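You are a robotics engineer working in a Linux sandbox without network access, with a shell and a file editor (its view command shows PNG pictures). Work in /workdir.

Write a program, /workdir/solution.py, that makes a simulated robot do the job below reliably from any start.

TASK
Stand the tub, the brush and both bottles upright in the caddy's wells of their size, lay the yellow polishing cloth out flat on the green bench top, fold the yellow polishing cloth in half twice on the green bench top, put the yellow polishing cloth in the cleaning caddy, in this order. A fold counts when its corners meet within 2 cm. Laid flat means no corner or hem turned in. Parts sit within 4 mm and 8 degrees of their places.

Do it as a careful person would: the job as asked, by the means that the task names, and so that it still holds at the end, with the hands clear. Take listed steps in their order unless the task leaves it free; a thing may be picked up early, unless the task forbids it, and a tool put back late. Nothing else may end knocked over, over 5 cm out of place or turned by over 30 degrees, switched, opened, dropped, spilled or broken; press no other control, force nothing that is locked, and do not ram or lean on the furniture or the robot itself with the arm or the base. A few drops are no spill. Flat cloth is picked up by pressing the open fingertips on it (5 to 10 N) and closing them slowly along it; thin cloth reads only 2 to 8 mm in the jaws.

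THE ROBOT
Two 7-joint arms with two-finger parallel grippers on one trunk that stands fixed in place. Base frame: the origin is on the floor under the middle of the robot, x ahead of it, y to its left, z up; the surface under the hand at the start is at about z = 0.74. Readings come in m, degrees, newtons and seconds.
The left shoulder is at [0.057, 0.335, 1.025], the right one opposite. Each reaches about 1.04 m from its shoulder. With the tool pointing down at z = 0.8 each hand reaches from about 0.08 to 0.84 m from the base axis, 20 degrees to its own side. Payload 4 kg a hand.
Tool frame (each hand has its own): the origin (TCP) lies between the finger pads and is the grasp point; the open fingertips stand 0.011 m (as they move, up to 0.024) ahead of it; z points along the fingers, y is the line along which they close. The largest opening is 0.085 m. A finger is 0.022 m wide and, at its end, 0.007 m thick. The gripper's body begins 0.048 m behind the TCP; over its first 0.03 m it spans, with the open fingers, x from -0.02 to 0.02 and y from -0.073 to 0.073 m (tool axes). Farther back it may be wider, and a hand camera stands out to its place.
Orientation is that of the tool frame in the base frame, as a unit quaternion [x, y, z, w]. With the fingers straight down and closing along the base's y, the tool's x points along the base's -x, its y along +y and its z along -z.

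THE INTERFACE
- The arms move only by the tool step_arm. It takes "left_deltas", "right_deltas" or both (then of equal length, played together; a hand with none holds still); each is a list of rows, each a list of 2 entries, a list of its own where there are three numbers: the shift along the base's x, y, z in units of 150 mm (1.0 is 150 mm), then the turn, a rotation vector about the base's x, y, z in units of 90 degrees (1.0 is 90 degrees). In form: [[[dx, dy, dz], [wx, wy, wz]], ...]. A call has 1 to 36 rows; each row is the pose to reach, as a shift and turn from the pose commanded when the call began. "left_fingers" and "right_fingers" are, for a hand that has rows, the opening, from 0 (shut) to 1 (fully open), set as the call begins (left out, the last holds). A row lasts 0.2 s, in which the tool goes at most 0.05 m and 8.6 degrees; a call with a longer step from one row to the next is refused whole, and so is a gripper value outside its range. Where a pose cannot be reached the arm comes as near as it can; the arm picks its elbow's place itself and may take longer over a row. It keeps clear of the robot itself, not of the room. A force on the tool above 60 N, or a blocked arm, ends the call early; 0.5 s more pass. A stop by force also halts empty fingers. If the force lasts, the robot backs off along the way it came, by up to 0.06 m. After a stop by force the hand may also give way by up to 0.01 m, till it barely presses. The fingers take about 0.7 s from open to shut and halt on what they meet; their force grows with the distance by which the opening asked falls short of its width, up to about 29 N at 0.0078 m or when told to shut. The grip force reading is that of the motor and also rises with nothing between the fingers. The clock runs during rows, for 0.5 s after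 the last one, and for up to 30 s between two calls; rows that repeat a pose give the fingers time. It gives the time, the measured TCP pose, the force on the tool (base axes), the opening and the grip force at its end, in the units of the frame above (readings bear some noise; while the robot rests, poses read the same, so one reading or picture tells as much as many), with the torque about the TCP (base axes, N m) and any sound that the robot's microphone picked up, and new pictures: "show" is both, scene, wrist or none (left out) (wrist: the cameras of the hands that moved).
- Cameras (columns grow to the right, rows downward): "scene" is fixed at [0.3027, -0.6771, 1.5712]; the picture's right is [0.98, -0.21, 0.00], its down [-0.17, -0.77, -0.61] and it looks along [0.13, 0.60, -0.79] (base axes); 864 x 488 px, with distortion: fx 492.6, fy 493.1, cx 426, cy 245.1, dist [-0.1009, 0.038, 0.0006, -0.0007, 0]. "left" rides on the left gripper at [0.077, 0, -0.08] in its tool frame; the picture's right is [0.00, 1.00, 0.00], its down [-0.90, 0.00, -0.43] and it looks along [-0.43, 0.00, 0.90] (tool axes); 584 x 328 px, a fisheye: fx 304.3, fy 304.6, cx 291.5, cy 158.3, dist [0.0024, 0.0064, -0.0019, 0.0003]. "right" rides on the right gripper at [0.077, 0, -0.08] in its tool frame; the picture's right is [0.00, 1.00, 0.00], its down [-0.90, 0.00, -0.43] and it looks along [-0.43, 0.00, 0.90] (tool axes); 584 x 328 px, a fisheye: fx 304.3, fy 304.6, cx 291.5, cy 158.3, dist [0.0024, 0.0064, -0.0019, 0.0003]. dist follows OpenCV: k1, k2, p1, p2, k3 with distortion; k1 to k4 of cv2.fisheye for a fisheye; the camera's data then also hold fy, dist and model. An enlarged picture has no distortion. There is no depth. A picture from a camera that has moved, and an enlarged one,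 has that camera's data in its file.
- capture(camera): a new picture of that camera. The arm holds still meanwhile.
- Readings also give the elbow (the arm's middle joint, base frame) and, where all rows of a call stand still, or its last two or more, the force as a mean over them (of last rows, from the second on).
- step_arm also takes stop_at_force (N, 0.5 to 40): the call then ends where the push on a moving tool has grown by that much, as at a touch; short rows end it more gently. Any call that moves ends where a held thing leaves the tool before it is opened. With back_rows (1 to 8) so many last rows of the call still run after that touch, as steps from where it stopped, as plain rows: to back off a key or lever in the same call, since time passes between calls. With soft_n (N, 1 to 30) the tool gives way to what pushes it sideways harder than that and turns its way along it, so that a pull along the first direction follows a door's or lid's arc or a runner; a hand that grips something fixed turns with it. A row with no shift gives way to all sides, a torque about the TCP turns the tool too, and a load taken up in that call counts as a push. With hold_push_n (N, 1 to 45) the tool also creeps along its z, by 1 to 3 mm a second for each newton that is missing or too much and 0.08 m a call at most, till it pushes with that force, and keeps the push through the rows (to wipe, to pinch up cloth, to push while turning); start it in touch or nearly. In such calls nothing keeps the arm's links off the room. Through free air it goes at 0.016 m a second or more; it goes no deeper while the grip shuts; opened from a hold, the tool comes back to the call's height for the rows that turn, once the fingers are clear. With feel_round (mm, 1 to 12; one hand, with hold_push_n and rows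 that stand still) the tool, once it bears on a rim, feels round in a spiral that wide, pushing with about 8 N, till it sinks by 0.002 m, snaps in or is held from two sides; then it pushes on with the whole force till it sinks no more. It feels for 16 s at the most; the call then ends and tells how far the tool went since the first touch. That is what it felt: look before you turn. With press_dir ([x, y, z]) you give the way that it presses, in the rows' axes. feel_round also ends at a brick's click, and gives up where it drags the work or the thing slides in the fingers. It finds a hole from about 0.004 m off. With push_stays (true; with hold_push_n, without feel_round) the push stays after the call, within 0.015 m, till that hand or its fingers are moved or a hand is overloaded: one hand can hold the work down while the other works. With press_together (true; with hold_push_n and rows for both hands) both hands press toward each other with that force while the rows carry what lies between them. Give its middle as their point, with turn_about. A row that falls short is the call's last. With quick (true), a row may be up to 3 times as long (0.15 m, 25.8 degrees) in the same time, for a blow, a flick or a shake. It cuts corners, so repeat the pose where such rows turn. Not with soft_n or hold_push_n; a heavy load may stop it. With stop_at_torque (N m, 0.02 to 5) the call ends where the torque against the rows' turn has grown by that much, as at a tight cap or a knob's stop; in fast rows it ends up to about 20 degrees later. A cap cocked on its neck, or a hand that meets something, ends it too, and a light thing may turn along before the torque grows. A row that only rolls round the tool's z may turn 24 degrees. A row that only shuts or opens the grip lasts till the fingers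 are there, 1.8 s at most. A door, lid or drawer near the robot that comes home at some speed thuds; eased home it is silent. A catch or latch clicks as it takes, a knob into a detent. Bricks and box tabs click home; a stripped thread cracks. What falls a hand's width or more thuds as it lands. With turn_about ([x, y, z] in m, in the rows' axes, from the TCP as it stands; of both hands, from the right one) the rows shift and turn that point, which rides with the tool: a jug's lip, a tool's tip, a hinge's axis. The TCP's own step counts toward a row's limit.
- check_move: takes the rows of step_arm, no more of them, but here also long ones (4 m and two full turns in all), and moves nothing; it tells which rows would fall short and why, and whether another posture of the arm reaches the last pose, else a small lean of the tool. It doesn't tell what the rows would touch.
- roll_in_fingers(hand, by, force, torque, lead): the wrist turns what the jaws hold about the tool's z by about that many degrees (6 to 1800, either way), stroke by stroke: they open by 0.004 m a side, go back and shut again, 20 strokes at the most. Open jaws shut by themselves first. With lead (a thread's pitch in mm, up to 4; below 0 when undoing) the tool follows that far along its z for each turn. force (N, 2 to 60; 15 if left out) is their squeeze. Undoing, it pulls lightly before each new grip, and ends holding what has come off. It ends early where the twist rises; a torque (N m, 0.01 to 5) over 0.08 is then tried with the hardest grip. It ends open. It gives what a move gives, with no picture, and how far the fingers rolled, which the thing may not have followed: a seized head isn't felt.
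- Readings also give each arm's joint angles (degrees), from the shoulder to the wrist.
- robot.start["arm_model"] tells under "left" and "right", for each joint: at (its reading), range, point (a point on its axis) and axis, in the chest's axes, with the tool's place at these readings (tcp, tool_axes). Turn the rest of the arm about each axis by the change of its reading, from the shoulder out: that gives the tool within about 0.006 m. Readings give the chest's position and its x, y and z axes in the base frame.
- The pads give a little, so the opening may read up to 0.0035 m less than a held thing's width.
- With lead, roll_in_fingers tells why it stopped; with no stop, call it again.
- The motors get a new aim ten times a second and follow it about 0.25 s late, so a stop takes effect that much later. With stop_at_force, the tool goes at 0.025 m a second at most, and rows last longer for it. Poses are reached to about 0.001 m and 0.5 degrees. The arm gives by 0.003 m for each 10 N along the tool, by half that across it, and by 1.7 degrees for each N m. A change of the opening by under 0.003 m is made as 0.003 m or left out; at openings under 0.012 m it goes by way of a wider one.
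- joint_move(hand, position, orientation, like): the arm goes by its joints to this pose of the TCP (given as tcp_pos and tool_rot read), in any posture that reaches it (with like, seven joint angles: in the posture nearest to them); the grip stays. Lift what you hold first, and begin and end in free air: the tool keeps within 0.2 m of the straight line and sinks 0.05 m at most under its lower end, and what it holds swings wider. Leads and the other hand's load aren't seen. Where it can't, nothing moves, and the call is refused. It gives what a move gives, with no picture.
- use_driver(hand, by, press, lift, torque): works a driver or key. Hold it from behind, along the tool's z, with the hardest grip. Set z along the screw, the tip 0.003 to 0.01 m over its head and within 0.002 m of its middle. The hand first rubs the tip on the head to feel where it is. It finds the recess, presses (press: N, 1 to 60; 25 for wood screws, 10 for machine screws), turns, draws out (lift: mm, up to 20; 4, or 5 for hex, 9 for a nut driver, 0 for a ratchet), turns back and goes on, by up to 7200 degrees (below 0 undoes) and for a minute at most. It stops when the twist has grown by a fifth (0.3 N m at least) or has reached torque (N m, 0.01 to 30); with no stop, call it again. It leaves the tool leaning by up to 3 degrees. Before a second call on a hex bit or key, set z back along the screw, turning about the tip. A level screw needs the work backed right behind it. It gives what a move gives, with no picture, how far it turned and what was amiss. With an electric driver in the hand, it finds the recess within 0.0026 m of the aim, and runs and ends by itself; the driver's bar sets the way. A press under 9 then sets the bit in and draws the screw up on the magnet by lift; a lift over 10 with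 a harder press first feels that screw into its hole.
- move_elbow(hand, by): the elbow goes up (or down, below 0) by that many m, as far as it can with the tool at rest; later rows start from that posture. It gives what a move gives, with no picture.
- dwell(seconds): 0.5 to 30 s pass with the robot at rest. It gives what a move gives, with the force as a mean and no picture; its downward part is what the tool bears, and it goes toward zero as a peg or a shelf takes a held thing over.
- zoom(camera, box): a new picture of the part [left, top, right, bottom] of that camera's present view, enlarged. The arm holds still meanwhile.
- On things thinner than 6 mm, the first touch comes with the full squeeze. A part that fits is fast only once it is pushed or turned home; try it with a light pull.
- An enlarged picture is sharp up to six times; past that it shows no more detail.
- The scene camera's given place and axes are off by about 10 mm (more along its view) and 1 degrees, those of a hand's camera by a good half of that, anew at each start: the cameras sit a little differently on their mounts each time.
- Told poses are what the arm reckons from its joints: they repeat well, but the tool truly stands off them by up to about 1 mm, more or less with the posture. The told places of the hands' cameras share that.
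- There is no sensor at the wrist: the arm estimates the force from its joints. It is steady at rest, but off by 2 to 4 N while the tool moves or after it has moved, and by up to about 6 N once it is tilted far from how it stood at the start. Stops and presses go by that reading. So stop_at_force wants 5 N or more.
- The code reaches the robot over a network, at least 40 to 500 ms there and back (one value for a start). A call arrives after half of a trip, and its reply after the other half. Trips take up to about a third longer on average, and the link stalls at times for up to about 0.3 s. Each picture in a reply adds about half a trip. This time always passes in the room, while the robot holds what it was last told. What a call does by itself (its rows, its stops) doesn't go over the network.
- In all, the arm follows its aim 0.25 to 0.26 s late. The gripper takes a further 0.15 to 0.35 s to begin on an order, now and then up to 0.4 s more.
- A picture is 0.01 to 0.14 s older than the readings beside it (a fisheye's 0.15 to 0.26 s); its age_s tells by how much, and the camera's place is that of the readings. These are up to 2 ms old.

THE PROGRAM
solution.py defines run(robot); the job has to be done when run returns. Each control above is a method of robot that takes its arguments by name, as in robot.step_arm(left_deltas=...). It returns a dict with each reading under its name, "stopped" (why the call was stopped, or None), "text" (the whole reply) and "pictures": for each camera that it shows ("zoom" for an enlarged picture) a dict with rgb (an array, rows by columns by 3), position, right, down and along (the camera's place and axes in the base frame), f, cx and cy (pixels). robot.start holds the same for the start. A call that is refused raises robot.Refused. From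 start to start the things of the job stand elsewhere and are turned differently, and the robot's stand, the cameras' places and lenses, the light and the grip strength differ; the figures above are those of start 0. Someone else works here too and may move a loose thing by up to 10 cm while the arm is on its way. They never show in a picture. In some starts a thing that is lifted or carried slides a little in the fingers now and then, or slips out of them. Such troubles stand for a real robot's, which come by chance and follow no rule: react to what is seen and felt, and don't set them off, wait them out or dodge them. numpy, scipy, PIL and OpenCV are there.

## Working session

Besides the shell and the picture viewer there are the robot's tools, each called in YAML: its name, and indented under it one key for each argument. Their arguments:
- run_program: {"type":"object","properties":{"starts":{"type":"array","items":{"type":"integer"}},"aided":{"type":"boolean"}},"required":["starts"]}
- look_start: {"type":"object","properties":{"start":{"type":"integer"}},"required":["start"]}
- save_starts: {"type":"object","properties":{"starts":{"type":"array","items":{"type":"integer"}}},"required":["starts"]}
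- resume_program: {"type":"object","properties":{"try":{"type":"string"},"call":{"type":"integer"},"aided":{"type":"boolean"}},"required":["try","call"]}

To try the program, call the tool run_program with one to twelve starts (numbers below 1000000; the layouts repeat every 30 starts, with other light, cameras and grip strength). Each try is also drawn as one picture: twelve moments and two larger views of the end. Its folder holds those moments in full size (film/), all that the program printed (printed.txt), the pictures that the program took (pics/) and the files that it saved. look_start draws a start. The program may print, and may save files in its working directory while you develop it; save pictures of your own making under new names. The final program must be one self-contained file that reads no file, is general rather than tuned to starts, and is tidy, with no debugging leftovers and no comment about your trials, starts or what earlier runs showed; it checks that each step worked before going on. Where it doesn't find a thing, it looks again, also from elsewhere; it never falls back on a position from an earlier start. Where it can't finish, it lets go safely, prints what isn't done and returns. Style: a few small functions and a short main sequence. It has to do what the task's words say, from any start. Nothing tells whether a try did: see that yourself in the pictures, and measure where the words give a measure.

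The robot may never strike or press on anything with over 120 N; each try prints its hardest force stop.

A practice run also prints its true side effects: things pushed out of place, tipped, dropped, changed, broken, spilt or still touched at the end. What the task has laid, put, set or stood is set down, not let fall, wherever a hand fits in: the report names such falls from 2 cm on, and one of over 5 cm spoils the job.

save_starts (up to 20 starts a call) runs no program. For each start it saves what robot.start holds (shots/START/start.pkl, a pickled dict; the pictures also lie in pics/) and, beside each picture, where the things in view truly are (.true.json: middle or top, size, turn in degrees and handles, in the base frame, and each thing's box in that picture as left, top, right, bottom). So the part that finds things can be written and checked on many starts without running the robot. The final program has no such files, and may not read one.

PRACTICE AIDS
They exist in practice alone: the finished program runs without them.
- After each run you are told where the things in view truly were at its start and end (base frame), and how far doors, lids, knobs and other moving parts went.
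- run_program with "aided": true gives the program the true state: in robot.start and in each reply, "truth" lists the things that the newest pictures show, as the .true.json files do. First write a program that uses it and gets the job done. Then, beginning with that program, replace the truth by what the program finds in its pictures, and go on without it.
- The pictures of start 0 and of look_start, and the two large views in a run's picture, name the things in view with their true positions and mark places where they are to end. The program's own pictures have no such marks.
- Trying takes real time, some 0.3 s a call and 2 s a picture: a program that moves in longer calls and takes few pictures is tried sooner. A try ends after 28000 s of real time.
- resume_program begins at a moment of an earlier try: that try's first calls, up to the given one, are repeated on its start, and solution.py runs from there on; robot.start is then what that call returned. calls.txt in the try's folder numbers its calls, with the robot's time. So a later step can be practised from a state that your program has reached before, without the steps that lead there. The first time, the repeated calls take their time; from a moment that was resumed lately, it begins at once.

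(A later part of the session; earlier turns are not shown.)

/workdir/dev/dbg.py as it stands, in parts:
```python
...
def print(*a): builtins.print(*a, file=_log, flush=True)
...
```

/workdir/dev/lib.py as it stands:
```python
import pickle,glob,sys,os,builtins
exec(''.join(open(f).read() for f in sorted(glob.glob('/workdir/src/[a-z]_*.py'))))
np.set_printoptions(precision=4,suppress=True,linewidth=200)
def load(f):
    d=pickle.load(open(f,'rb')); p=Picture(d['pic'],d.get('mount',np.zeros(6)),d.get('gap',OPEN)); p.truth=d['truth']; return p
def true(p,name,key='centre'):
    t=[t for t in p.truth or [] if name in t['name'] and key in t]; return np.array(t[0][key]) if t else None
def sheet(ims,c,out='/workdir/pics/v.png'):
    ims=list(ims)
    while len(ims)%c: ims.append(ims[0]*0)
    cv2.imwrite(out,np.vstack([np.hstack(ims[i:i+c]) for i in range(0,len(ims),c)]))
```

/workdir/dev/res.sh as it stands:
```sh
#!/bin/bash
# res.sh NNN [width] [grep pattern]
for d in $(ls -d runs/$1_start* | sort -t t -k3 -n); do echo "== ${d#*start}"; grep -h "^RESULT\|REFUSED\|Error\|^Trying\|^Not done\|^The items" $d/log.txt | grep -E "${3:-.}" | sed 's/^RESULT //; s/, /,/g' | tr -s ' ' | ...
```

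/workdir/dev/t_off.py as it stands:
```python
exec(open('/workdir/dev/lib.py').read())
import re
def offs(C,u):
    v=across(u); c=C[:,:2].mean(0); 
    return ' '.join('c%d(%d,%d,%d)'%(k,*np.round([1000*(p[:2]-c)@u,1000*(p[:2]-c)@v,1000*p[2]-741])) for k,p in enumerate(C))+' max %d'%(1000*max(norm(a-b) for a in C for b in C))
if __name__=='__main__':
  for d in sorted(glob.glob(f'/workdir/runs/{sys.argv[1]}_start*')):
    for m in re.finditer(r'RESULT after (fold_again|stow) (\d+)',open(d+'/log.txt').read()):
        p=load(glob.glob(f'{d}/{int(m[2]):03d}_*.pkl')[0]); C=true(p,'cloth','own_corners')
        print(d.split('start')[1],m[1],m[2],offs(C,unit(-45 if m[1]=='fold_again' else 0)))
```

View /workdir/pics/v.png

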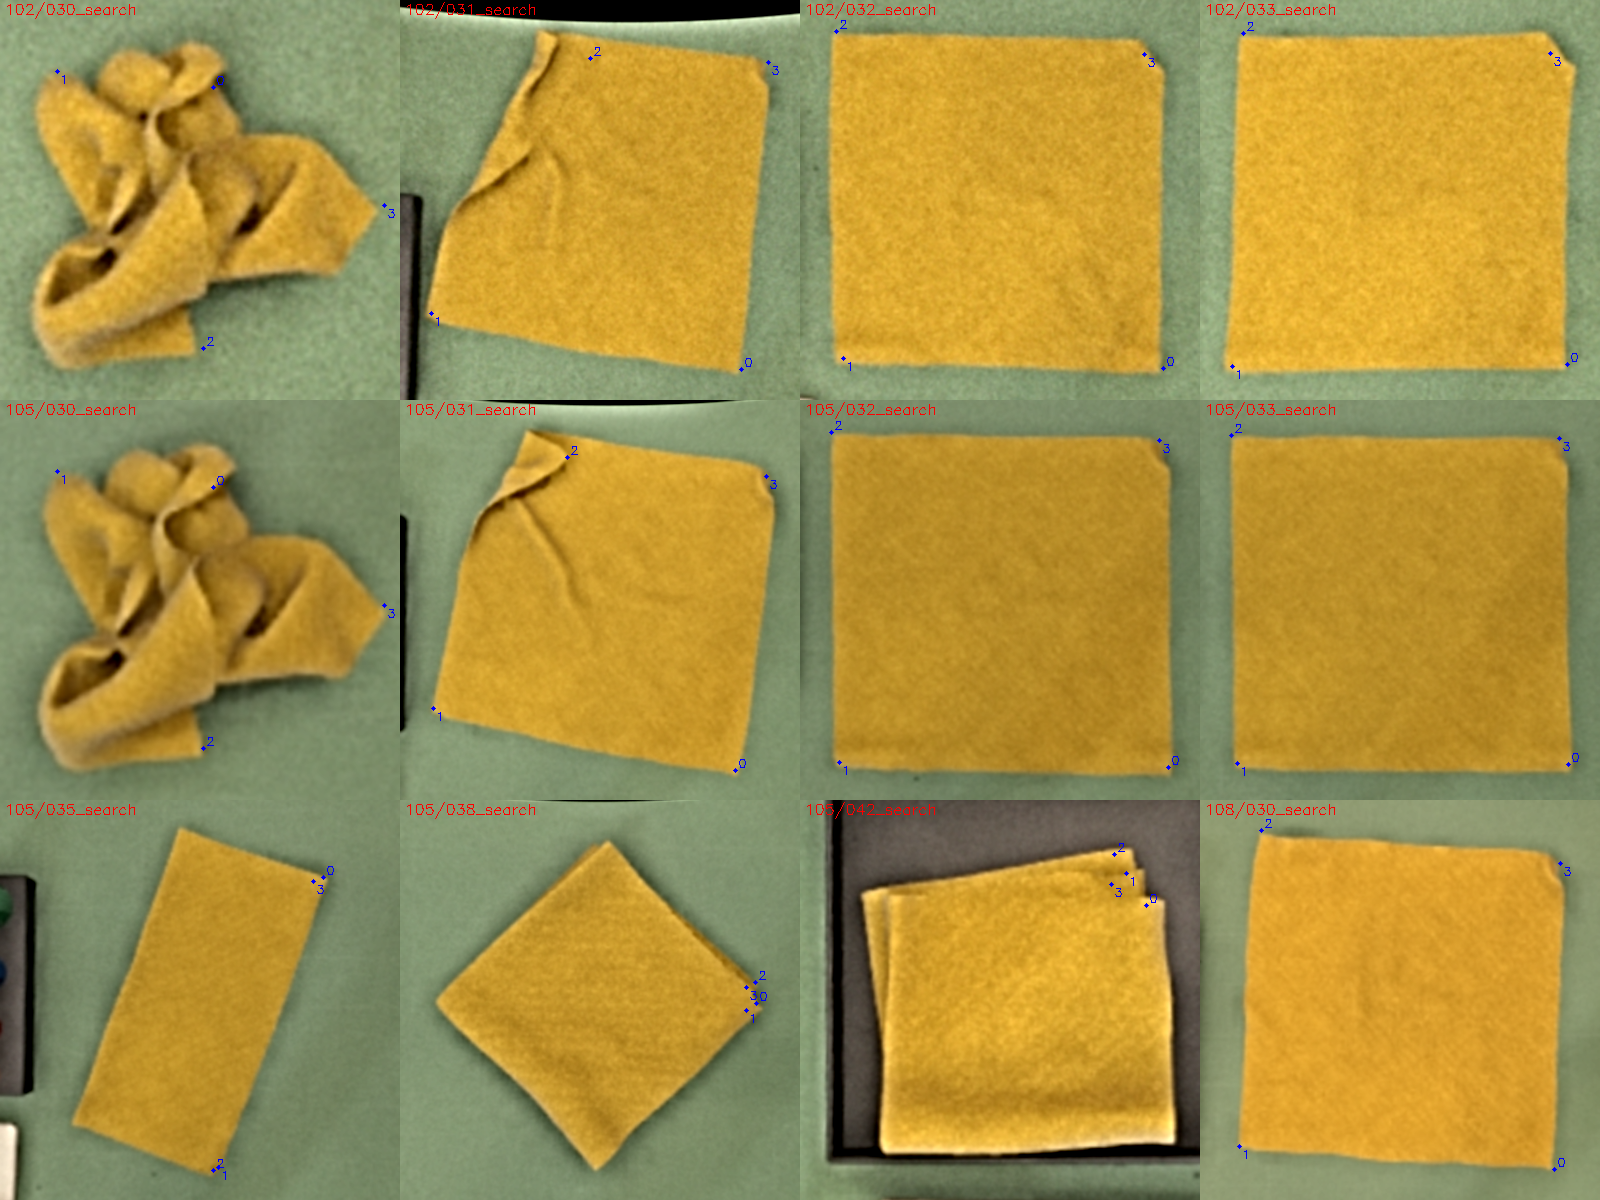

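```bash
cd /workdir && dev/res.sh 027 150 | head -90; ls runs/027_start4 runs/027_start6
```

```text
== 3
variant 0.04 0
heap [180 223 209 44] [29 24 22 21] TRUE open 0.25 top 0.803 edges [125,94,188,138] diag [157,213] z [0,0,0,0]
 pinched [0.0115,0.0029]
 span 0.17558518605338924 [0.0115,0.0029] [[3.3,-3.7,1.0],[-2.0,1.6,0.0]]
pass1 [260 306 242 316] [ 7 2 5 20] TRUE open 0.8 top 0.76 edges [262,203,306,274] diag [371,365] z [1,0,3,0]
 pinched [0.0029,0.0029]
 span 0.24694037358450954 [0.0019,0.0019] [[0.2,-1.9,2.2],[0.1,1.3,0.0]]
pass2 [305 307 315 313] [22 4 6 24] TRUE open 0.97 top 0.762 edges [295,314,300,276] diag [424,413] z [0,0,0,0]
 swept c3 out 48 TRUE open 1.0 top 0.752 edges [309,313,308,305] diag [439,434] z [0,0,0,0]
 pressed 20N c3 out 50 TRUE open 1.0 top 0.752 edges [311,313,308,305] diag [439,435] z [0,0,0,0]
 pressed 30s c3 out 50 TRUE open 1.0 top 0.753 edges [311,314,308,304] diag [439,435] z [0,0,0,0]
 pinched [0.04,-0.022,0] c3 out 82 TRUE open 1.0 top 0.752 edges [310,313,307,304] diag [439,433] z [0,0,0,0]
== 4
variant 0.04 0
heap [168 225 222 47] [23 31 23 20] TRUE open 0.25 top 0.803 edges [125,94,188,138] diag [157,213] z [0,0,0,0]
 pinched [0.0028,0.0032]
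 span 0.18109041761965713 [0.0028,0.0028] [[4.7,-1.5,0.3],[-3.1,3.4,0.8]]
pass1 [227 325 329 304] [17 22 7 11] TRUE open 0.87 top 0.768 edges [287,310,292,184] diag [336,411] z [1,0,6,0]
 pinched [0.0024,0.0024]
pass2 [313 310 309 309] [9 2 2 9] TRUE open 0.97 top 0.754 edges [309,310,311,300] diag [438,431] z [0,0,0,0]
 swept c3 out -1 TRUE open 0.98 top 0.754 edges [313,311,312,304] diag [439,437] z [0,0,0,0]
 pressed 20N c3 out -1 TRUE open 0.98 top 0.754 edges [313,312,312,304] diag [439,437] z [0,0,0,0]
 pressed 30s c3 out -1 TRUE open 0.98 top 0.754 edges [313,312,312,304] diag [439,437] z [0,0,0,0]
 pinched [0.04,-0.022,0] c3 out 46 TRUE open 0.99 top 0.754 edges [308,314,313,301] diag [441,432] z [0,0,0,0]
== 5
variant 0.04 0
heap [176 222 212 48] [26 26 21 21] TRUE open 0.25 top 0.803 edges [125,94,188,138] diag [157,213] z [0,0,0,0]
 pinched [0.0097,0.0024]
 span 0.16788641422858852 [0.0097,0.0029] [[4.6,-3.5,-1.1],[-3.1,1.9,-2.0]]
pass1 [301 311 208 321] [ 8 4 6 25] TRUE open 0.8 top 0.773 edges [268,191,306,300] diag [326,411] z [0,0,4,0]
 pinched [0.0024,0.0029]
pass2 [311 307 314 308] [4 4 4 2] TRUE open 0.98 top 0.757 edges [310,310,305,307] diag [437,434] z [16,0,6,0]
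== 6
variant 0.032 0
heap [177 222 209 47] [28 24 22 21] TRUE open 0.25 top 0.803 edges [125,94,188,138] diag [157,213] z [0,0,0,0]
 pinched [0.0125,0.0029]
 span 0.1757083330057496 [0.0115,0.0029] [[2.7,-2.5,-0.4],[-2.5,4.8,1.3]]
pass1 [246 292 317 320] [50 5 15 13] TRUE open 0.85 top 0.774 edges [247,308,235,199] diag [311,376] z [0,0,1,0]
 pinched [0.0026,0.0026]
pass2 [314 310 309 312] [7 2 2 9] TRUE open 0.98 top 0.75 edges [310,312,311,306] diag [443,432] z [0,0,0,0]
 swept c3 out 64 TRUE open 1.0 top 0.75 edges [313,314,311,308] diag [443,437] z [0,0,0,0]
 pressed 20N c3 out 64 TRUE open 1.0 top 0.75 edges [313,314,311,308] diag [443,437] z [0,0,0,0]
 pressed 30s c3 out 63 TRUE open 1.0 top 0.75 edges [312,314,311,307] diag [442,436] z [0,0,0,0]
 pinched [0.04,-0.022,0] c3 out 104 TRUE open 1.0 top 0.752 edges [307,313,311,305] diag [442,432] z [0,0,0,0]
== 7
variant 0.032 0
heap [172 221 215 48] [26 29 21 20] TRUE open 0.25 top 0.803 edges [125,94,188,138] diag [157,213] z [0,0,0,0]
 pinched [0.0108,0.0029]
 span 0.18566427486951995 [0.0079,0.0031] [[3.4,-3.4,0.0],[-2.7,5.0,-0.9]]
pass1 [223 321 338 309] [11 25 7 7] TRUE open 0.86 top 0.769 edges [304,311,271,198] diag [329,421] z [0,0,1,1]
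 pinched [0.0024,0.0019]
pass2 [307 306 316 309] [7 7 1 6] TRUE open 0.97 top 0.755 edges [308,309,300,300] diag [434,426] z [1,0,14,3]
== 8
variant 0.02 1
heap [171 220 213 48] [26 26 21 20] TRUE open 0.25 top 0.803 edges [125,94,188,138] diag [157,213] z [0,0,0,0]
 pinched [0.01,0.0024]
 span 0.2049197177080327 [0.01,0.0024] [[1.6,-0.9,1.4],[-2.1,4.5,1.7]]
pass1 [253 310 330 307] [13 22 5 12] TRUE open 0.9 top 0.768 edges [299,309,289,188] diag [341,414] z [1,0,5,0]
 pinched [0.0024,0.0024]
pass2 [314 309 305 306] [ 5 4 2 12] TRUE open 0.98 top 0.752 edges [302,312,311,305] diag [442,427] z [1,0,0,0]
 swept c3 out 51 TRUE open 0.99 top 0.749 edges [309,316,313,308] diag [444,436] z [0,0,0,0]
 pressed 20N c3 out 51 TRUE open 0.98 top 0.75 edges [309,316,313,308] diag [444,436] z [0,0,0,0]
 pressed 30s c3 out 52 TRUE open 0.98 top 0.749 edges [310,316,313,308] diag [444,436] z [0,0,0,0]
 pinched [0.04,-0.022,0] c3 out 93 TRUE open 0.99 top 0.752 edges [300,316,312,306] diag [444,428] z [0,0,0,0]
== 9
variant 0.02 2
heap [176 221 212 47] [25 29 22 20] TRUE open 0.25 top 0.803 edges [125,94,188,138] diag [157,213] z [0,0,0,0]
 pinched [0.0115,0.0022]
 span 0.2030566189070253 [0.0104,0.0022] [[1.7,-0.8,0.0],[0.3,-0.2,-0.2]]
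pass1 [268 310 323 312] [33 14 5 15] TRUE open 0.91 top 0.77 edges [295,304,275,189] diag [327,410] z [0,0,2,0]
 pinched [0.0022,0.0022]
pass2 [313 307 309 313] [ 4 2 4 10] TRUE open 0.99 top 0.754 edges [305,312,309,307] diag [442,429] z [0,0,0,0]
 swept c3 out 50 TRUE open 0.99 top 0.75 edges [310,314,310,310] diag [444,435] z [0,0,0,0]
 pinched [0.03,-0.022,0.012] c3 out 90 TRUE open 0.99 top 0.751 edges [310,313,309,311] diag [444,435] z [0,0,0,0]
== 11
variant 0.02 3
heap [167 221 218 49] [23 27 22 20] TRUE open 0.25 top 0.803 edges [125,94,188,138] diag [157,213] z [0,0,0,0]
 pinched [0.0092,0.0029]
 span 0.20803064440928182 [0.0092,0.0024] [[1.3,-2.9,-0.6],[-3.5,3.3,-1.9]]
pass1 [306 309 310 313] [ 9 3 2 19] TRUE open 0.96 top 0.761 edges [289,309,310,287] diag [438,406] z [0,0,0,0]
 pinched [0.0024,0.0024]
pass2 [312 310 313 315] [ 5 3 2 10] TRUE open 0.98 top 0.753 edges [307,311,312,306] diag [439,434] z [0,0,0,0]
 swept c3 out -0 TRUE open 0.98 top 0.753 edges [311,311,312,307] diag [439,437] z [0,0,0,0]
 pinched [0.03,-0.022,0] c3 out 18 TRUE open 1.0 top 0.753 edges [313,313,313,308] diag [441,440] z [0,0,0,0]
== 13
variant 0.02 4
heap [176 220 210 50] [26 29 20 19] TRUE open 0.25 top 0.803 edges [125,94,188,138] diag [157,213] z [0,0,0,0]
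 pinched [0.0115,0.0024]
 span 0.21328661859018078 [0.0018,0.0024] [[1.3,-0.2,-0.6],[-0.3,0.6,-1.4]]
runs/027_start4:
001_search.pkl
002_search.pkl
003_one_pass.pkl
004_search.pkl
005_one_pass.pkl
006_search.pkl
007_report.pkl
008_report.pkl
009_report.pkl
010_run.pkl
011_report.pkl
012_search.pkl
calls.txt
film
film.png
log.txt
pics
printed.txt
solution.py

runs/027_start6:
001_search.pkl
002_one_pass.pkl
003_search.pkl
004_one_pass.pkl
005_search.pkl
006_report.pkl
007_report.pkl
008_report.pkl
009_run.pkl
010_report.pkl
011_search.pkl
012_search.pkl
calls.txt
film
film.png
log.txt
pics
printed.txt
solution.py
```

```bash
cd /workdir && python3 dev/t_off.py 028; dev/res.sh 028 150 "after (fold|stow)|hanging" | head -80
```

```text
102 fold_again 61 c0(0,-5,2) c1(-7,-6,0) c2(-2,-3,0) c3(9,14,19) max 32
104 fold_again 44 c0(5,7,4) c1(3,3,0) c2(-8,-9,1) c3(0,-1,17) max 21
104 stow 48 c0(11,10,8) c1(10,6,4) c2(-13,-15,4) c3(-9,-1,21) max 34
104 fold_again 64 c0(-1,-5,16) c1(-6,-5,0) c2(2,3,5) c3(4,7,9) max 17
104 stow 68 c0(-14,-9,18) c1(4,1,4) c2(5,-1,9) c3(5,8,16) max 25
105 fold_again 38 c0(-1,-6,5) c1(-10,-5,2) c2(9,5,0) c3(2,6,12) max 20
105 stow 42 c0(-15,-12,4) c1(3,-1,5) c2(14,6,6) c3(-3,8,21) max 34
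105 fold_again 60 c0(11,2,0) c1(11,2,9) c2(6,-9,6) c3(-28,4,1) max 40
105 stow 64 c0(12,13,14) c1(1,7,27) c2(-8,-12,14) c3(-4,-7,17) max 32
106 fold_again 38 c0(1,-5,1) c1(-10,-8,0) c2(-3,-6,1) c3(12,20,16) max 38
107 fold_again 37 c0(1,-4,4) c1(-7,-10,0) c2(-4,-5,1) c3(10,19,17) max 37
108 fold_again 36 c0(-5,-4,13) c1(1,-5,2) c2(2,0,4) c3(2,8,16) max 18
108 stow 40 c0(44,-16,1) c1(-48,25,4) c2(-24,-13,28) c3(26,4,0) max 100
109 fold_again 65 c0(0,-2,6) c1(-1,-7,2) c2(2,-1,4) c3(-1,10,13) max 20
109 stow 69 c0(-10,-11,4) c1(6,1,7) c2(6,-1,10) c3(-1,10,18) max 26
110 fold_again 55 c0(7,-19,4) c1(-7,-13,0) c2(-4,38,0) c3(5,-7,11) max 57
114 fold_again 45 c0(4,5,0) c1(7,0,9) c2(-6,-7,0) c3(-6,2,2) max 17
114 stow 49 c0(4,6,4) c1(4,2,19) c2(-6,-12,4) c3(-2,5,6) max 23
114 fold_again 61 c0(-13,-9,0) c1(-4,-4,0) c2(18,10,0) c3(-1,3,2) max 36
3 fold_again 62 c0(5,-7,8) c1(13,3,0) c2(1,-5,4) c3(-19,9,0) max 31
3 stow 66 c0(-13,-12,11) c1(5,3,4) c2(3,1,4) c3(6,8,4) max 28
3 fold_again 93 c0(6,0,9) c1(-1,0,7) c2(-2,-4,0) c3(-4,4,25) max 26
== 3
 hanging [0.0029,0.0029]
after fold_once 59 [157 309 157 314] [2 2 9 3] TRUE open 0.51 top 0.759 edges [309,6,315,18] diag [313,311] z [6,0,0,18]
 hanging [0.0036,0.004]
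after fold_again 62 [155 155 160 160] [2 3 8 1] TRUE open 0.26 top 0.763 edges [29,14,14,23] diag [6,31] z [8,0,4,0]
 hanging [0.0072,0.0065]
after stow 66 [175 144 162 154] [ 3 3 5 18] TRUE open 0.25 top 0.782 edges [28,24,2,7] diag [21,5] z [11,4,4,4]
 hanging [0.0029,0.0029]
after fold_once 90 [156 313 156 316] [2 1 2 6] TRUE open 0.52 top 0.757 edges [12,309,17,310] diag [314,306] z [0,0,16,12]
 hanging [0.0036,0.004]
after fold_again 93 [151 157 158 156] [4 2 2 1] TRUE open 0.26 top 0.771 edges [19,7,8,26] diag [13,18] z [9,7,0,25]
 hanging [0.0079,0.0079]
== 101
== 102
 hanging [0.0028,0.0028]
after fold_once 58 [158 307 156 318] [2 3 5 4] TRUE open 0.51 top 0.756 edges [7,317,8,314] diag [311,319] z [8,0,0,9]
 hanging [0.0036,0.0036]
after fold_again 61 [159 156 171 159] [ 2 1 16 1] TRUE open 0.27 top 0.762 edges [27,8,6,28] diag [3,32] z [2,0,0,19]
 hanging [0.0024,0.0024]
after fold_once 79 [162 313 147 325] [ 9 4 5 14] TRUE open 0.51 top 0.76 edges [28,318,9,307] diag [326,299] z [0,0,0,19]
== 103
== 104
 hanging [0.0029,0.0025]
after fold_once 41 [156 309 156 318] [3 2 3 7] TRUE open 0.51 top 0.758 edges [11,316,7,314] diag [313,316] z [3,4,9,12]
 hanging [0.0043,0.0043]
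after fold_again 44 [155 159 164 156] [1 3 4 7] TRUE open 0.26 top 0.772 edges [15,5,17,20] diag [21,17] z [4,0,1,17]
 hanging [0.0061,0.0058]
after stow 48 [157 160 178 146] [ 6 19 4 21] TRUE open 0.23 top 0.783 edges [26,5,31,22] diag [34,26] z [8,4,4,21]
 hanging [0.0025,0.0025]
after fold_once 61 [158 310 155 318] [1 2 6 5] TRUE open 0.51 top 0.757 edges [13,312,12,316] diag [316,312] z [16,10,0,4]
 hanging [0.0036,0.0043]
after fold_again 64 [160 158 162 161] [2 1 5 2] TRUE open 0.27 top 0.761 edges [14,16,12,5] diag [14,17] z [16,0,5,9]
 hanging [0.0076,0.0065]
after stow 68 [176 158 162 150] [ 2 3 6 15] TRUE open 0.24 top 0.771 edges [25,24,5,11] diag [22,13] z [18,4,9,16]
== 105
 hanging [0.0029,0.0029]
after fold_once 35 [157 315 156 323] [1 1 6 4] TRUE open 0.52 top 0.756 edges [10,316,5,313] diag [320,309] z [10,0,0,8]
 hanging [0.0032,0.004]
after fold_again 38 [157 158 162 159] [3 3 9 3] TRUE open 0.27 top 0.771 edges [14,9,20,14] diag [15,18] z [5,2,0,12]
 hanging [0.0108,0.006]
after stow 42 [166 150 167 172] [ 1 5 8 13] TRUE open 0.26 top 0.778 edges [28,21,13,22] diag [34,19] z [4,5,6,21]
 hanging [0.0029,0.0029]
after fold_once 57 [158 314 157 321] [1 1 7 5] TRUE open 0.52 top 0.755 edges [8,314,6,315] diag [318,311] z [1,2,3,0]
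 hanging [0.004,0.004]
after fold_again 60 [157 151 164 165] [2 7 5 5] TRUE open 0.25 top 0.781 edges [39,9,13,36] diag [14,40] z [0,9,6,1]
 hanging [0.0043,0.0043]
after stow 64 [165 132 167 174] [ 4 4 3 22] TRUE open 0.24 top 0.79 edges [25,18,24,7] diag [32,17] z [14,27,14,17]
 hanging [0.0024,0.0029]
== 106
 hanging [0.0029,0.0029]
after fold_once 35 [157 303 156 317] [2 4 8 6] TRUE open 0.51 top 0.754 edges [9,315,2,316] diag [313,317] z [5,1,0,8]
 hanging [0.0041,0.0035]
after fold_again 38 [158 157 172 160] [ 1 1 17 2] TRUE open 0.28 top 0.758 edges [30,11,6,33] diag [4,38] z [1,0,1,16]
 hanging [0.0029,0.0029]
after fold_once 65 [306 155 320 153] [ 2 8 10 4] TRUE open 0.5 top 0.763 edges [22,317,7,307] diag [311,313] z [0,0,0,22]
== 107
 hanging [0.0027,0.0027]
after fold_once 34 [157 307 156 317] [2 3 5 4] TRUE open 0.51 top 0.755 edges [9,316,8,311] diag [309,318] z [8,0,0,9]
 hanging [0.0046,0.0042]
after fold_again 37 [146 157 176 161] [ 3 3 18 2] TRUE open 0.27 top 0.768 edges [27,9,5,31] diag [5,37] z [4,0,1,17]
== 108
 hanging [0.0028,0.0028]
after fold_once 33 [156 309 156 317] [1 2 3 5] TRUE open 0.51 top 0.755 edges [8,312,6,310] diag [307,315] z [14,0,0,13]
 hanging [0.0028,0.0048]
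after fold_again 36 [151 154 163 157] [8 4 8 3] TRUE open 0.26 top 0.768 edges [14,12,5,14] diag [12,18] z [13,2,4,16]
 hanging [0.0073,0.0064]
after stow 40 [113 144 93 182] [ 8 22 18 13] TRUE open 0.15 top 0.849 edges [26,100,50,59] diag [73,77] z [1,4,28,0]
== 109
 hanging [0.0028,0.0028]
after fold_once 62 [159 312 155 317] [1 2 4 7] TRUE open 0.51 top 0.756 edges [16,315,7,304] diag [314,306] z [4,0,0,8]
 hanging [0.0035,0.0053]
after fold_again 65 [156 157 163 159] [1 2 1 8] TRUE open 0.26 top 0.763 edges [14,6,6,14] diag [2,20] z [6,2,4,13]
 hanging [0.0049,0.0063]
after stow 69 [166 126 169 151] [ 4 6 2 10] TRUE open 0.22 top 0.783 edges [26,20,3,15] diag [19,15] z [4,7,10,18]
== 110
 hanging [0.0027,0.0027]
after fold_once 52 [156 317 156 320] [1 1 5 4] TRUE open 0.51 top 0.759 edges [17,316,5,308] diag [317,307] z [14,0,1,15]
 hanging [0.0036,0.004]
after fold_again 55 [160 157 161 164] [12 10 3 4] TRUE open 0.26 top 0.777 edges [14,15,50,46] diag [57,17] z [4,0,0,11]
== 114
```

```bash
cd /workdir && for s in 104 105 109 114 3; do echo == $s; grep -h "pic .*\['drape'\|pic .*\['stow'" runs/028_start$s/log.txt | cut -c1-200; done; sed -n 1,60p dev/e14.py
```

```text
== 104
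#191 pic 40 right ['drape', 'fold_once'] [[0.563, -0.476, 0.79], [0.269, -0.362, 0.79], [0.268, -0.37, 0.791], [0.554, -0.493, 0.79]] 0.942 0.12
#205 pic 42 right ['drape', 'fold_again'] [[0.616, -0.488, 0.784], [0.602, -0.483, 0.782], [0.587, -0.491, 0.793], [0.619, -0.503, 0.795]] 0.933 0.09
#225 pic 46 right ['stow', 'stow_cloth'] [[0.595, 0.045, 0.882], [0.569, 0.039, 0.88], [0.573, 0.02, 0.899], [0.605, 0.031, 0.905]] 1.008 0.09
#367 pic 60 right ['drape', 'fold_once'] [[0.56, -0.492, 0.79], [0.269, -0.375, 0.792], [0.271, -0.361, 0.787], [0.56, -0.481, 0.79]] 0.944 0.12
#381 pic 62 right ['drape', 'fold_again'] [[0.603, -0.495, 0.793], [0.572, -0.462, 0.788], [0.587, -0.47, 0.783], [0.605, -0.476, 0.785]] 0.934 0.08
#401 pic 66 right ['stow', 'stow_cloth'] [[0.607, 0.027, 0.904], [0.569, 0.032, 0.877], [0.584, 0.028, 0.881], [0.598, 0.042, 0.882]] 1.006 0.09
== 105
#151 pic 34 right ['drape', 'fold_once'] [[0.565, -0.449, 0.79], [0.271, -0.332, 0.795], [0.275, -0.315, 0.79], [0.559, -0.433, 0.792]] 0.945 0.1
#165 pic 36 right ['drape', 'fold_again'] [[0.603, -0.457, 0.791], [0.593, -0.439, 0.783], [0.607, -0.437, 0.768], [0.619, -0.45, 0.79]] 0.932 0.1
#187 pic 40 right ['stow', 'stow_cloth'] [[0.65, 0.066, 0.905], [0.634, 0.087, 0.874], [0.64, 0.09, 0.864], [0.655, 0.092, 0.889]] 1.011 0.11
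#346 pic 56 right ['drape', 'fold_once'] [[0.272, -0.322, 0.79], [0.557, -0.444, 0.794], [0.563, -0.447, 0.793], [0.271, -0.33, 0.795]] 0.944 0.1
#360 pic 58 right ['drape', 'fold_again'] [[0.589, -0.424, 0.781], [0.599, -0.435, 0.787], [0.594, -0.446, 0.795], [0.566, -0.412, 0.805]] 0.935 0.09
#382 pic 62 right ['stow', 'stow_cloth'] [[0.639, 0.119, 0.851], [0.651, 0.109, 0.872], [0.643, 0.092, 0.887], [0.62, 0.109, 0.869]] 1.011 0.1
#725 pic 102 right ['drape', 'fold_once'] [[0.561, -0.441, 0.793], [0.561, -0.447, 0.792], [0.266, -0.341, 0.794], [0.27, -0.336, 0.793]] 0.944 0.12
== 109
#476 pic 61 right ['drape', 'fold_once'] [[0.558, -0.429, 0.792], [0.267, -0.308, 0.793], [0.268, -0.305, 0.788], [0.549, -0.424, 0.795]] 0.944 0.12
#490 pic 63 right ['drape', 'fold_again'] [[0.594, -0.424, 0.793], [0.577, -0.407, 0.781], [0.582, -0.408, 0.784], [0.607, -0.417, 0.792]] 0.932 0.08
#510 pic 67 right ['stow', 'stow_cloth'] [[0.696, 0.107, 0.902], [0.684, 0.124, 0.873], [0.684, 0.12, 0.88], [0.699, 0.13, 0.891]] 1.011 0.1
== 114
#206 pic 41 right ['drape', 'fold_once'] [[0.554, -0.473, 0.797], [0.554, -0.506, 0.79], [0.26, -0.406, 0.79], [0.272, -0.388, 0.789]] 0.944 0.11
#220 pic 43 right ['drape', 'fold_again'] [[0.593, -0.483, 0.788], [0.605, -0.509, 0.794], [0.576, -0.485, 0.784], [0.59, -0.485, 0.791]] 0.933 0.08
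#240 pic 47 right ['stow', 'stow_cloth'] [[0.672, 0.041, 0.888], [0.69, 0.033, 0.892], [0.669, 0.019, 0.893], [0.671, 0.036, 0.895]] 1.004 0.1
#331 pic 57 right ['drape', 'fold_once'] [[0.261, -0.399, 0.797], [0.269, -0.39, 0.79], [0.566, -0.486, 0.791], [0.556, -0.499, 0.793]] 0.944 0.12
#345 pic 59 right ['drape', 'fold_again'] [[0.568, -0.468, 0.788], [0.58, -0.478, 0.782], [0.606, -0.485, 0.768], [0.597, -0.494, 0.792]] 0.932 0.08
#429 pic 69 right ['drape', 'fold_once'] [[0.265, -0.39, 0.791], [0.266, -0.394, 0.794], [0.563, -0.504, 0.796], [0.558, -0.486, 0.794]] 0.944 0.13
== 3
#353 pic 58 right ['drape', 'fold_once'] [[0.56, -0.395, 0.791], [0.567, -0.365, 0.8], [0.272, -0.269, 0.792], [0.264, -0.303, 0.799]] 0.944 0.12
#367 pic 60 right ['drape', 'fold_again'] [[0.592, -0.393, 0.793], [0.596, -0.364, 0.777], [0.593, -0.38, 0.783], [0.573, -0.357, 0.79]] 0.935 0.08
#387 pic 64 right ['stow', 'stow_cloth'] [[0.702, 0.134, 0.902], [0.69, 0.154, 0.88], [0.692, 0.15, 0.882], [0.666, 0.164, 0.891]] 1.01 0.1
#635 pic 89 right ['drape', 'fold_once'] [[0.674, -0.255, 0.789], [0.387, -0.151, 0.792], [0.371, -0.171, 0.79], [0.663, -0.275, 0.792]] 0.944 0.09
#649 pic 91 right ['drape', 'fold_again'] [[0.707, -0.267, 0.788], [0.703, -0.264, 0.788], [0.69, -0.255, 0.784], [0.726, -0.284, 0.802]] 0.934 0.09
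#674 pic 97 right ['stow', 'stow_cloth'] [[0.395, 0.016, 0.875], [0.391, 0.026, 0.876], [0.379, 0.028, 0.862], [0.412, 0.009, 0.903]] 1.01 0.09
def run(robot):
    r = R(robot); C3 = r.pic('right', 'fold2'); C = C3[:, :2]; D = unit(135)
    x = np.mean(C[:, 1]); st = 4 if x < -.38 else 5
    caddy = {4: (.441, .097), 5: (.555, .204)}[st]
    inner, out = {4: (.076, .009), 5: (.085, -.012)}[st]; print('RESULT', st, inner, spread(C3), *offsets(C3, D))
    a, b = side(r, D); v = nrm(a - b); u = perp(v) * -np.sign(perp(v) @ D); hd = angle(v); G = min(inner + out, .085)
    r.move({'right': pose([*(b - v * .075), .765], angle(v) - 180, -20)}, {'right': .085}); r.pic('right', 'side'); r.shift(['right'], [0, 0, .12])
    land(r, {'left': (a - v * .018 + u * (inner - G / 2), hd), 'right': (b + v * .018 + u * (inner - G / 2), hd - 180)}, G, 10, .009)
    press(r, 0, 10); r.shift(HANDS, [0, 0, .012], tag='held')
    C3 = r.pic('right', 'held3z', [231, 170, 351, 290]); print('RESULT held3', r.grips(), mm((C3[:, :2] - C) @ u), *offsets(C3, D))
    m = pair_mid(r); c = np.array(caddy[:2]); E = unit(180); L = .16 - inner; lean0 = 30
    end = c + E * (.0775 - inner + .0); T = L + .06
    carry(r, [(*m, .86), (*m, .95), (*(end - E * T), .95, *(-E * lean0))], 90 - pair_angle(r), .03, 'carry')
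    C3 = r.pic('right', 'hang3'); print('RESULT hang3', r.grips(), mm(r.cmd['left'][2] - C3[:, 2]))
    drag(r, end, E, L + .004, T, lean0, 0, .014, .015)
    C3 = r.pic('right', 'down3', [201, 140, 381, 320]); print('RESULT down3', spread(C3), *offsets(C3, E))
    if out < 0:
        press(r, None, 6, hold=3); press(r, G, 6, hold=4)
    else:
        r.shift(HANDS, [0], gaps={h: .06 for h in HANDS}, hold=2)
        r.shift(HANDS, [*(E * .05), -.003], step=.01)
    C3 = r.pic('right', 'open3'); print('RESULT open3', spread(C3), *offsets(C3, E))
    r.shift(HANDS, [0, 0, .17]); r.home('right', PARK['right']); r.move({'left': view(c - [.02, 0], .33)}, gaps={'left': .085}); C3 = r.pic('left', 'end')
    print('RESULT end', spread(C3), *offsets(C3, E), r.cloth['top_z'], r.cloth['lies_open'])
```

```bash
cd /workdir && ls runs/*/pics/*zoom* 2>/dev/null | head -20; ls runs/028_start105/film | head; python3 dev/top.py pics/v.png 2 800 runs/028_start105/030_search.pkl runs/028_start109/030_search.pkl
```

```text
runs/003_start0/pics/004_zoom.json
runs/003_start0/pics/004_zoom.png
runs/003_start0/pics/005_zoom.json
runs/003_start0/pics/005_zoom.png
runs/003_start0/pics/011_zoom.json
runs/003_start0/pics/011_zoom.png
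runs/010_start8/pics/301_zoom.json
runs/010_start8/pics/301_zoom.png
runs/010_start8/pics/303_zoom.json
runs/010_start8/pics/303_zoom.png
runs/014_start11/pics/017_zoom.json
runs/014_start11/pics/017_zoom.png
runs/014_start13/pics/017_zoom.json
runs/014_start13/pics/017_zoom.png
runs/014_start15/pics/017_zoom.json
runs/014_start15/pics/017_zoom.png
runs/014_start23/pics/017_zoom.json
runs/014_start23/pics/017_zoom.png
runs/014_start24/pics/017_zoom.json
runs/014_start24/pics/017_zoom.png
00_0s.png
01_56s.png
02_104s.png
03_189s.png
04_298s.png
05_462s.png
06_682s.png
07_850s.png
08_1058s.png
09_1388s.png
```

View /workdir/pics/v.png

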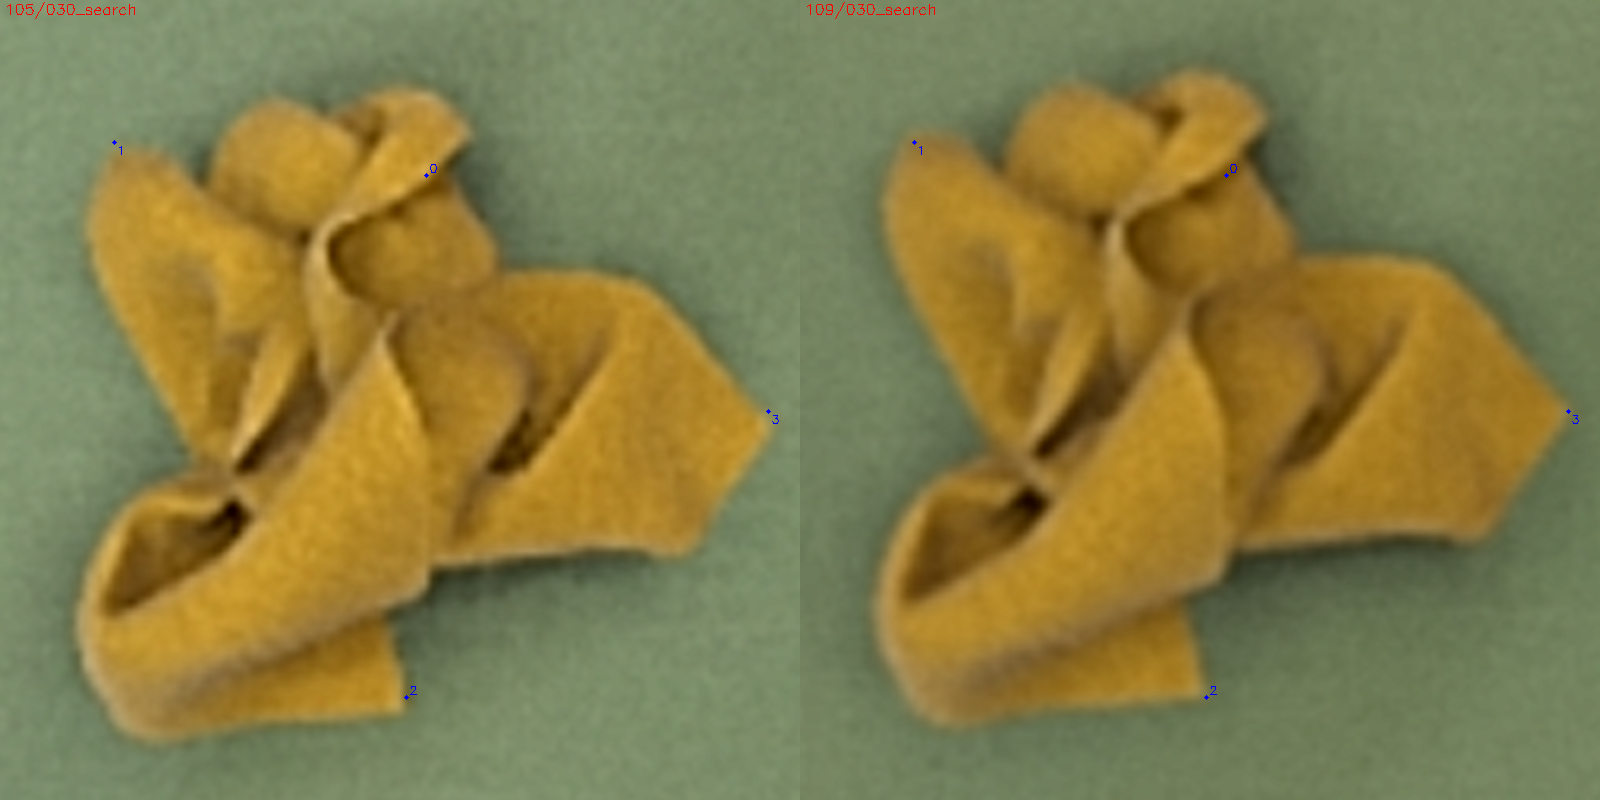

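```bash
cd /workdir && cat > dev/t_q7.py <<'E'
exec(open('/workdir/dev/lib.py').read())
import re
st=pickle.load(open(glob.glob('/workdir/shots/*/start.pkl')[0],'rb')); M=st['arm_model']
print({k:(v if k!='joints' else None) for k,v in M['right'].items()} if isinstance(M['right'],dict) else M['right'])
print(M['right'])
E
python3 dev/t_q7.py | tail -1 | cut -c1-1500; grep -h "stow_cloth\|'stow'" runs/028_start108/log.txt | cut -c1-330 | head -20
```

```text
{'at': [35.61, 17.05, -9.44, 86.75, 2.96, 76.37, 134.67], 'range': [[-175.0, 175.0], [-126.0, 126.0], [-175.0, 175.0], [2.0, 145.0], [-175.0, 175.0], [-117.0, 117.0], [-175.0, 175.0]], 'point': [[0.06, -0.33, -0.1284], [0.0631, -0.3344, 0.0], [0.117, -0.3036, 0.2011], [0.1627, -0.2632, 0.4026], [0.3007, -0.1146, 0.354], [0.373, -0.0413, 0.3291], [0.3732, -0.0413, 0.1617]], 'axis': [[0.0, 0.0, 1.0], [-0.5823, 0.813, 0.0], [-0.2384, -0.1708, -0.956], [-0.702, 0.7106, 0.0481], [-0.6836, -0.6911, 0.2346], [-0.7113, 0.7028, -0.0021], [-0.0022, 0.0008, 1.0]], 'slides': [False, False, False, False, False, False, False], 'tcp': [0.3735, -0.0414, 0.0196], 'tool_axes': [[-1.0, -0.0002, -0.0022], [-0.0002, 1.0, -0.0008], [0.0022, -0.0008, -1.0]]}
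#118 505s t=260.9 ['smooth', 'stow_cloth'] s | l [ 0.6314 -0.0636  0.7839] F[-0.6,-2.9,-0.5] g0.0/19 q[28,70,-24,37,24,76,5] | r [ 0.393  -0.2806  0.7837] F[0.6,0.7,0.3] g0.0/21 q[3,32,-8,126,10,23,-66]
#119 526s t=265.3 ['smooth', 'stow_cloth'] s | l [ 0.67   -0.0277  0.7661] F[0.0,-3.1,0.4] g0.0/19 q[24,73,-24,34,24,74,10] | r [ 0.3485 -0.3214  0.7674] F[1.4,0.1,0.4] g0.0/21 q[-3,32,-6,136,13,13,-62]
#121 539s t=271.8 ['smooth', 'stow_cloth'] s | l [ 0.4077 -0.0583  0.7846] F[0.0,-2.5,0.3] g0.0/19 q[25,53,-41,89,41,53,58] | r [ 0.6194 -0.2857  0.7838] F[0.4,0.4,-0.5] g0.0/21 q[-10,53,-26,80,26,53,19]
#122 554s t=276.3 ['smooth', 'stow_cloth'] s | l [ 0.3728 -0.019   0.7655] F[0.6,-1.1,-0.1] g0.0/19 q[24,51,-39,100,43,45,52] | r [ 0.6594 -0.3303  0.7673] F[0.1,0.1,-0.8] g0.0/21 q[-12,59,-26,70,27,57,26]
#163 1058s t=392.4 ['pinch', 'stow'] s | l [ 0.519  -0.0912  0.9488] F[-1.1,-1.6,-0.6] g85.1/0 q[33,50,-28,51,23,83,-92] | r [ 0.4448 -0.2425  0.9349] F[0.6,-1.4,0.3] g85.1/0 q[-28,32,-61,104,31,63,151]
#164 1065s t=395.1 ['pinch', 'stow'] s | l [ 0.5298 -0.1288  0.7606] F[0.2,-3.1,0.0] g85.1/0 q[35,66,-24,53,24,65,-99] | r [ 0.4429 -0.206   0.7598] F[0.5,-0.2,0.8] g85.1/0 q[-16,53,-52,114,60,46,150]
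#165 1077s t=396.5 ['pinch', 'stow'] s | l [ 0.5321 -0.1306  0.7515] F[0.7,-2.9,5.4] g86.5/2 q[35,66,-24,54,24,63,-99] | r [ 0.4444 -0.2074  0.7544] F[0.9,-0.9,7.5] g85.7/1 q[-15,53,-51,114,61,45,149]
#166 1122s t=400.5 ['pinch', 'stow'] s | l [ 0.5331 -0.1323  0.7668] F[1.1,-3.2,9.1] g10.4/26 q[35,65,-24,53,24,64,-98] | r [ 0.4443 -0.204   0.7681] F[0.2,2.3,11.0] g6.4/19 q[-16,52,-52,114,59,46,150]
#167 1131s t=401.4 ['pinch', 'stow'] s | l [ 0.5296 -0.1289  0.7701] F[-0.6,-2.0,-0.2] g10.1/25 q[36,65,-24,52,24,66,-98] | r [ 0.4426 -0.2067  0.7756] F[1.1,0.0,-0.8] g6.4/19 q[-17,51,-53,114,58,47,151]
#168 1197s t=406.7 ['carry', 'stow'] s | l [0.5926 0.1965 0.9914] F[-3.2,-13.8,-0.1] g7.3/16 q[5,21,-17,97,19,40,-111] | r [0.5614 0.0735 0.9919] F[2.8,10.9,-0.8] g6.4/19 q[17,69,-100,67,97,105,176]
#169 pic 38 right ['stow', 'stow_cloth'] [[0.605, 0.052, 0.904], [0.589, 0.058, 0.874], [0.591, 0.057, 0.879], [0.606, 0.067, 0.884]] 1.01 0.08
#171 1246s t=412.0 ['stow', 'stow_cloth'] s | l [0.6102 0.2504 0.9307] F[-0.3,-1.8,-0.7] g30.0/0 q[-10,26,-21,105,14,23,-98] | r [0.577  0.1294 0.9397] F[0.6,-0.3,0.1] g30.5/0 q[28,66,-76,57,89,92,176]
#172 1250s t=413.8 ['stow', 'stow_cloth'] s | l [0.565  0.2668 0.9267] F[0.0,-1.1,0.1] g30.0/0 q[-11,21,-20,115,14,18,-98] | r [0.5305 0.1177 0.9376] F[1.1,-0.3,0.0] g30.5/0 q[27,64,-77,66,87,94,167]
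#188 1357s t=458.5 ['let_go', 'stow_cloth'] s | l [0.622  0.1822 0.8003] F[0.5,-0.5,-0.9] g40.0/0 q[0,54,-29,74,27,58,56] | r [ 0.4502 -0.5003  1.0438] F[0.7,-1.4,-0.5] g40.0/0 q[-34,17,-15,87,5,76,19]
#437 3712s t=1141.1 ['smooth', 'stow_cloth'] s | l [ 0.5799 -0.0435  0.7834] F[-1.0,-2.4,-0.3] g0.0/18 q[25,62,-25,58,25,64,-2] | r [ 0.3472 -0.2609  0.7837] F[1.1,-0.1,1.4] g0.0/20 q[4,30,-12,133,18,19,102]
#438 3726s t=1149.0 ['smooth', 'stow_cloth'] s | l [ 0.6185 -0.009   0.7663] F[0.3,-2.9,-0.7] g0.0/18 q[22,65,-25,54,25,65,3] | r [ 0.3161 -0.2921  0.7682] F[1.1,1.3,0.3] g0.0/20 q[22,32,19,138,-35,18,26]
#439 3731s t=1151.2 ['smooth', 'stow_cloth'] s | l [ 0.619  -0.0088  0.7656] F[-0.5,-2.3,1.0] g0.0/18 q[22,65,-25,53,24,66,4] | r [ 0.305  -0.3026  0.7685] F[2.2,0.7,0.4] g0.0/20 q[20,32,25,141,-53,21,6]
#441 3738s t=1157.7 ['smooth', 'stow_cloth'] s | l [ 0.3563 -0.0394  0.784 ] F[0.2,-2.8,-0.7] g0.0/18 q[25,50,-43,99,44,48,51] | r [ 0.5665 -0.2743  0.7841] F[0.4,-0.9,0.6] g0.0/19 q[20,46,23,93,-22,45,54]
#442 3747s t=1162.2 ['smooth', 'stow_cloth'] s | l [0.3223 0.0002 0.7658] F[-0.4,-3.6,-0.2] g0.0/18 q[26,47,-40,110,47,40,44] | r [ 0.6064 -0.3177  0.767 ] F[0.1,-0.3,0.2] g0.0/19 q[13,51,21,85,-22,48,58]
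#497 3970s t=1301.5 ['smooth', 'stow_cloth'] s | l [ 0.6207 -0.058   0.7858] F[-1.4,-2.3,0.8] g0.0/18 q[27,69,-27,42,26,74,-2] | r [ 0.4052 -0.2924  0.7835] F[0.0,0.3,1.7] g0.0/18 q[1,32,-7,124,8,24,-57]
```

```bash
cd /workdir && cat runs/028_start*/log.txt | grep "TEXT" | sed 's/[0-9.]\+/N/g' | cut -c1-330 | sort | uniq -c | sort -rn | head -20; grep -B3 -A1 "REFUSED" runs/028_start107/log.txt | cut -c1-400 | head -12
```

```text
     70    TEXT ["stopped in row N (left hand): the force on the tool changed by as much as was asked; the commanded pose now lies on the row's line, as far along as the tool got"]
     20    TEXT ["stopped in row N (right hand): the force on the tool changed by as much as was asked; the commanded pose now lies on the row's line, as far along as the tool got"]
      5    TEXT ["right hand out of reach, approached as far as the arm can: row N (row N: the arm would meet the robot's body; short by N m and N degrees)"]
      4    TEXT ['stopped in row N (left hand): the held thing left the tool; the commanded pose is now the measured one']
      4    TEXT ['left hand out of reach, approached as far as the arm can: row N (row N: the arm would meet the other arm; short by N m and N degrees)']
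      2    TEXT ['right hand out of reach, approached as far as the arm can: row N (row N: joint N at its end (N is at the shoulder); short by N m and N degrees)']
      1    TEXT ['stopped in row N (right hand): the held thing left the tool; the commanded pose is now the measured one']
      1    TEXT ['stopped in row N (right hand): the force on the tool passed its limit at N N (the readings are from after the stop) (hand on the other arm); the commanded pose is now the measured one']
      1    TEXT ['right hand out of reach, approached as far as the arm can: row N (row N: joint N, N at its end (N is at the shoulder); short by N m and N degrees)']
      1    TEXT ['heard: thud, thud, thud, thud']
RESULT   grips [ 0.49 -0.13] [0.591, -0.271, 0.74, -176.881, -34.5, -0.0] [0.317, -0.286, 0.74, 3.119, -0.5, 0.0] [-0.0544  0.9985]
#328 2826s t=903.3 ['pinch', 'spread'] s | l [ 0.5661 -0.2053  0.9394] F[0.0,-1.6,0.3] g39.9/0 q[69,62,38,37,-3,74,108] | r [ 0.3248 -0.2764  0.945 ] F[-1.5,0.3,1.5] g40.3/0 q[0,3,-12,125,1,52,-10]
   TEXT ['left hand out of reach, approached as far as the arm can: row 31 (row 31: the arm would meet the other arm; short by 0.023 m and 6.0 degrees)']
REFUSED step_arm ['pinch', 'spread'] row 1 steps farther than a row can; nothing moved
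Not done: laying out, folding and stowing the cloth (row 1 steps farther than a row can; nothing moved).
```

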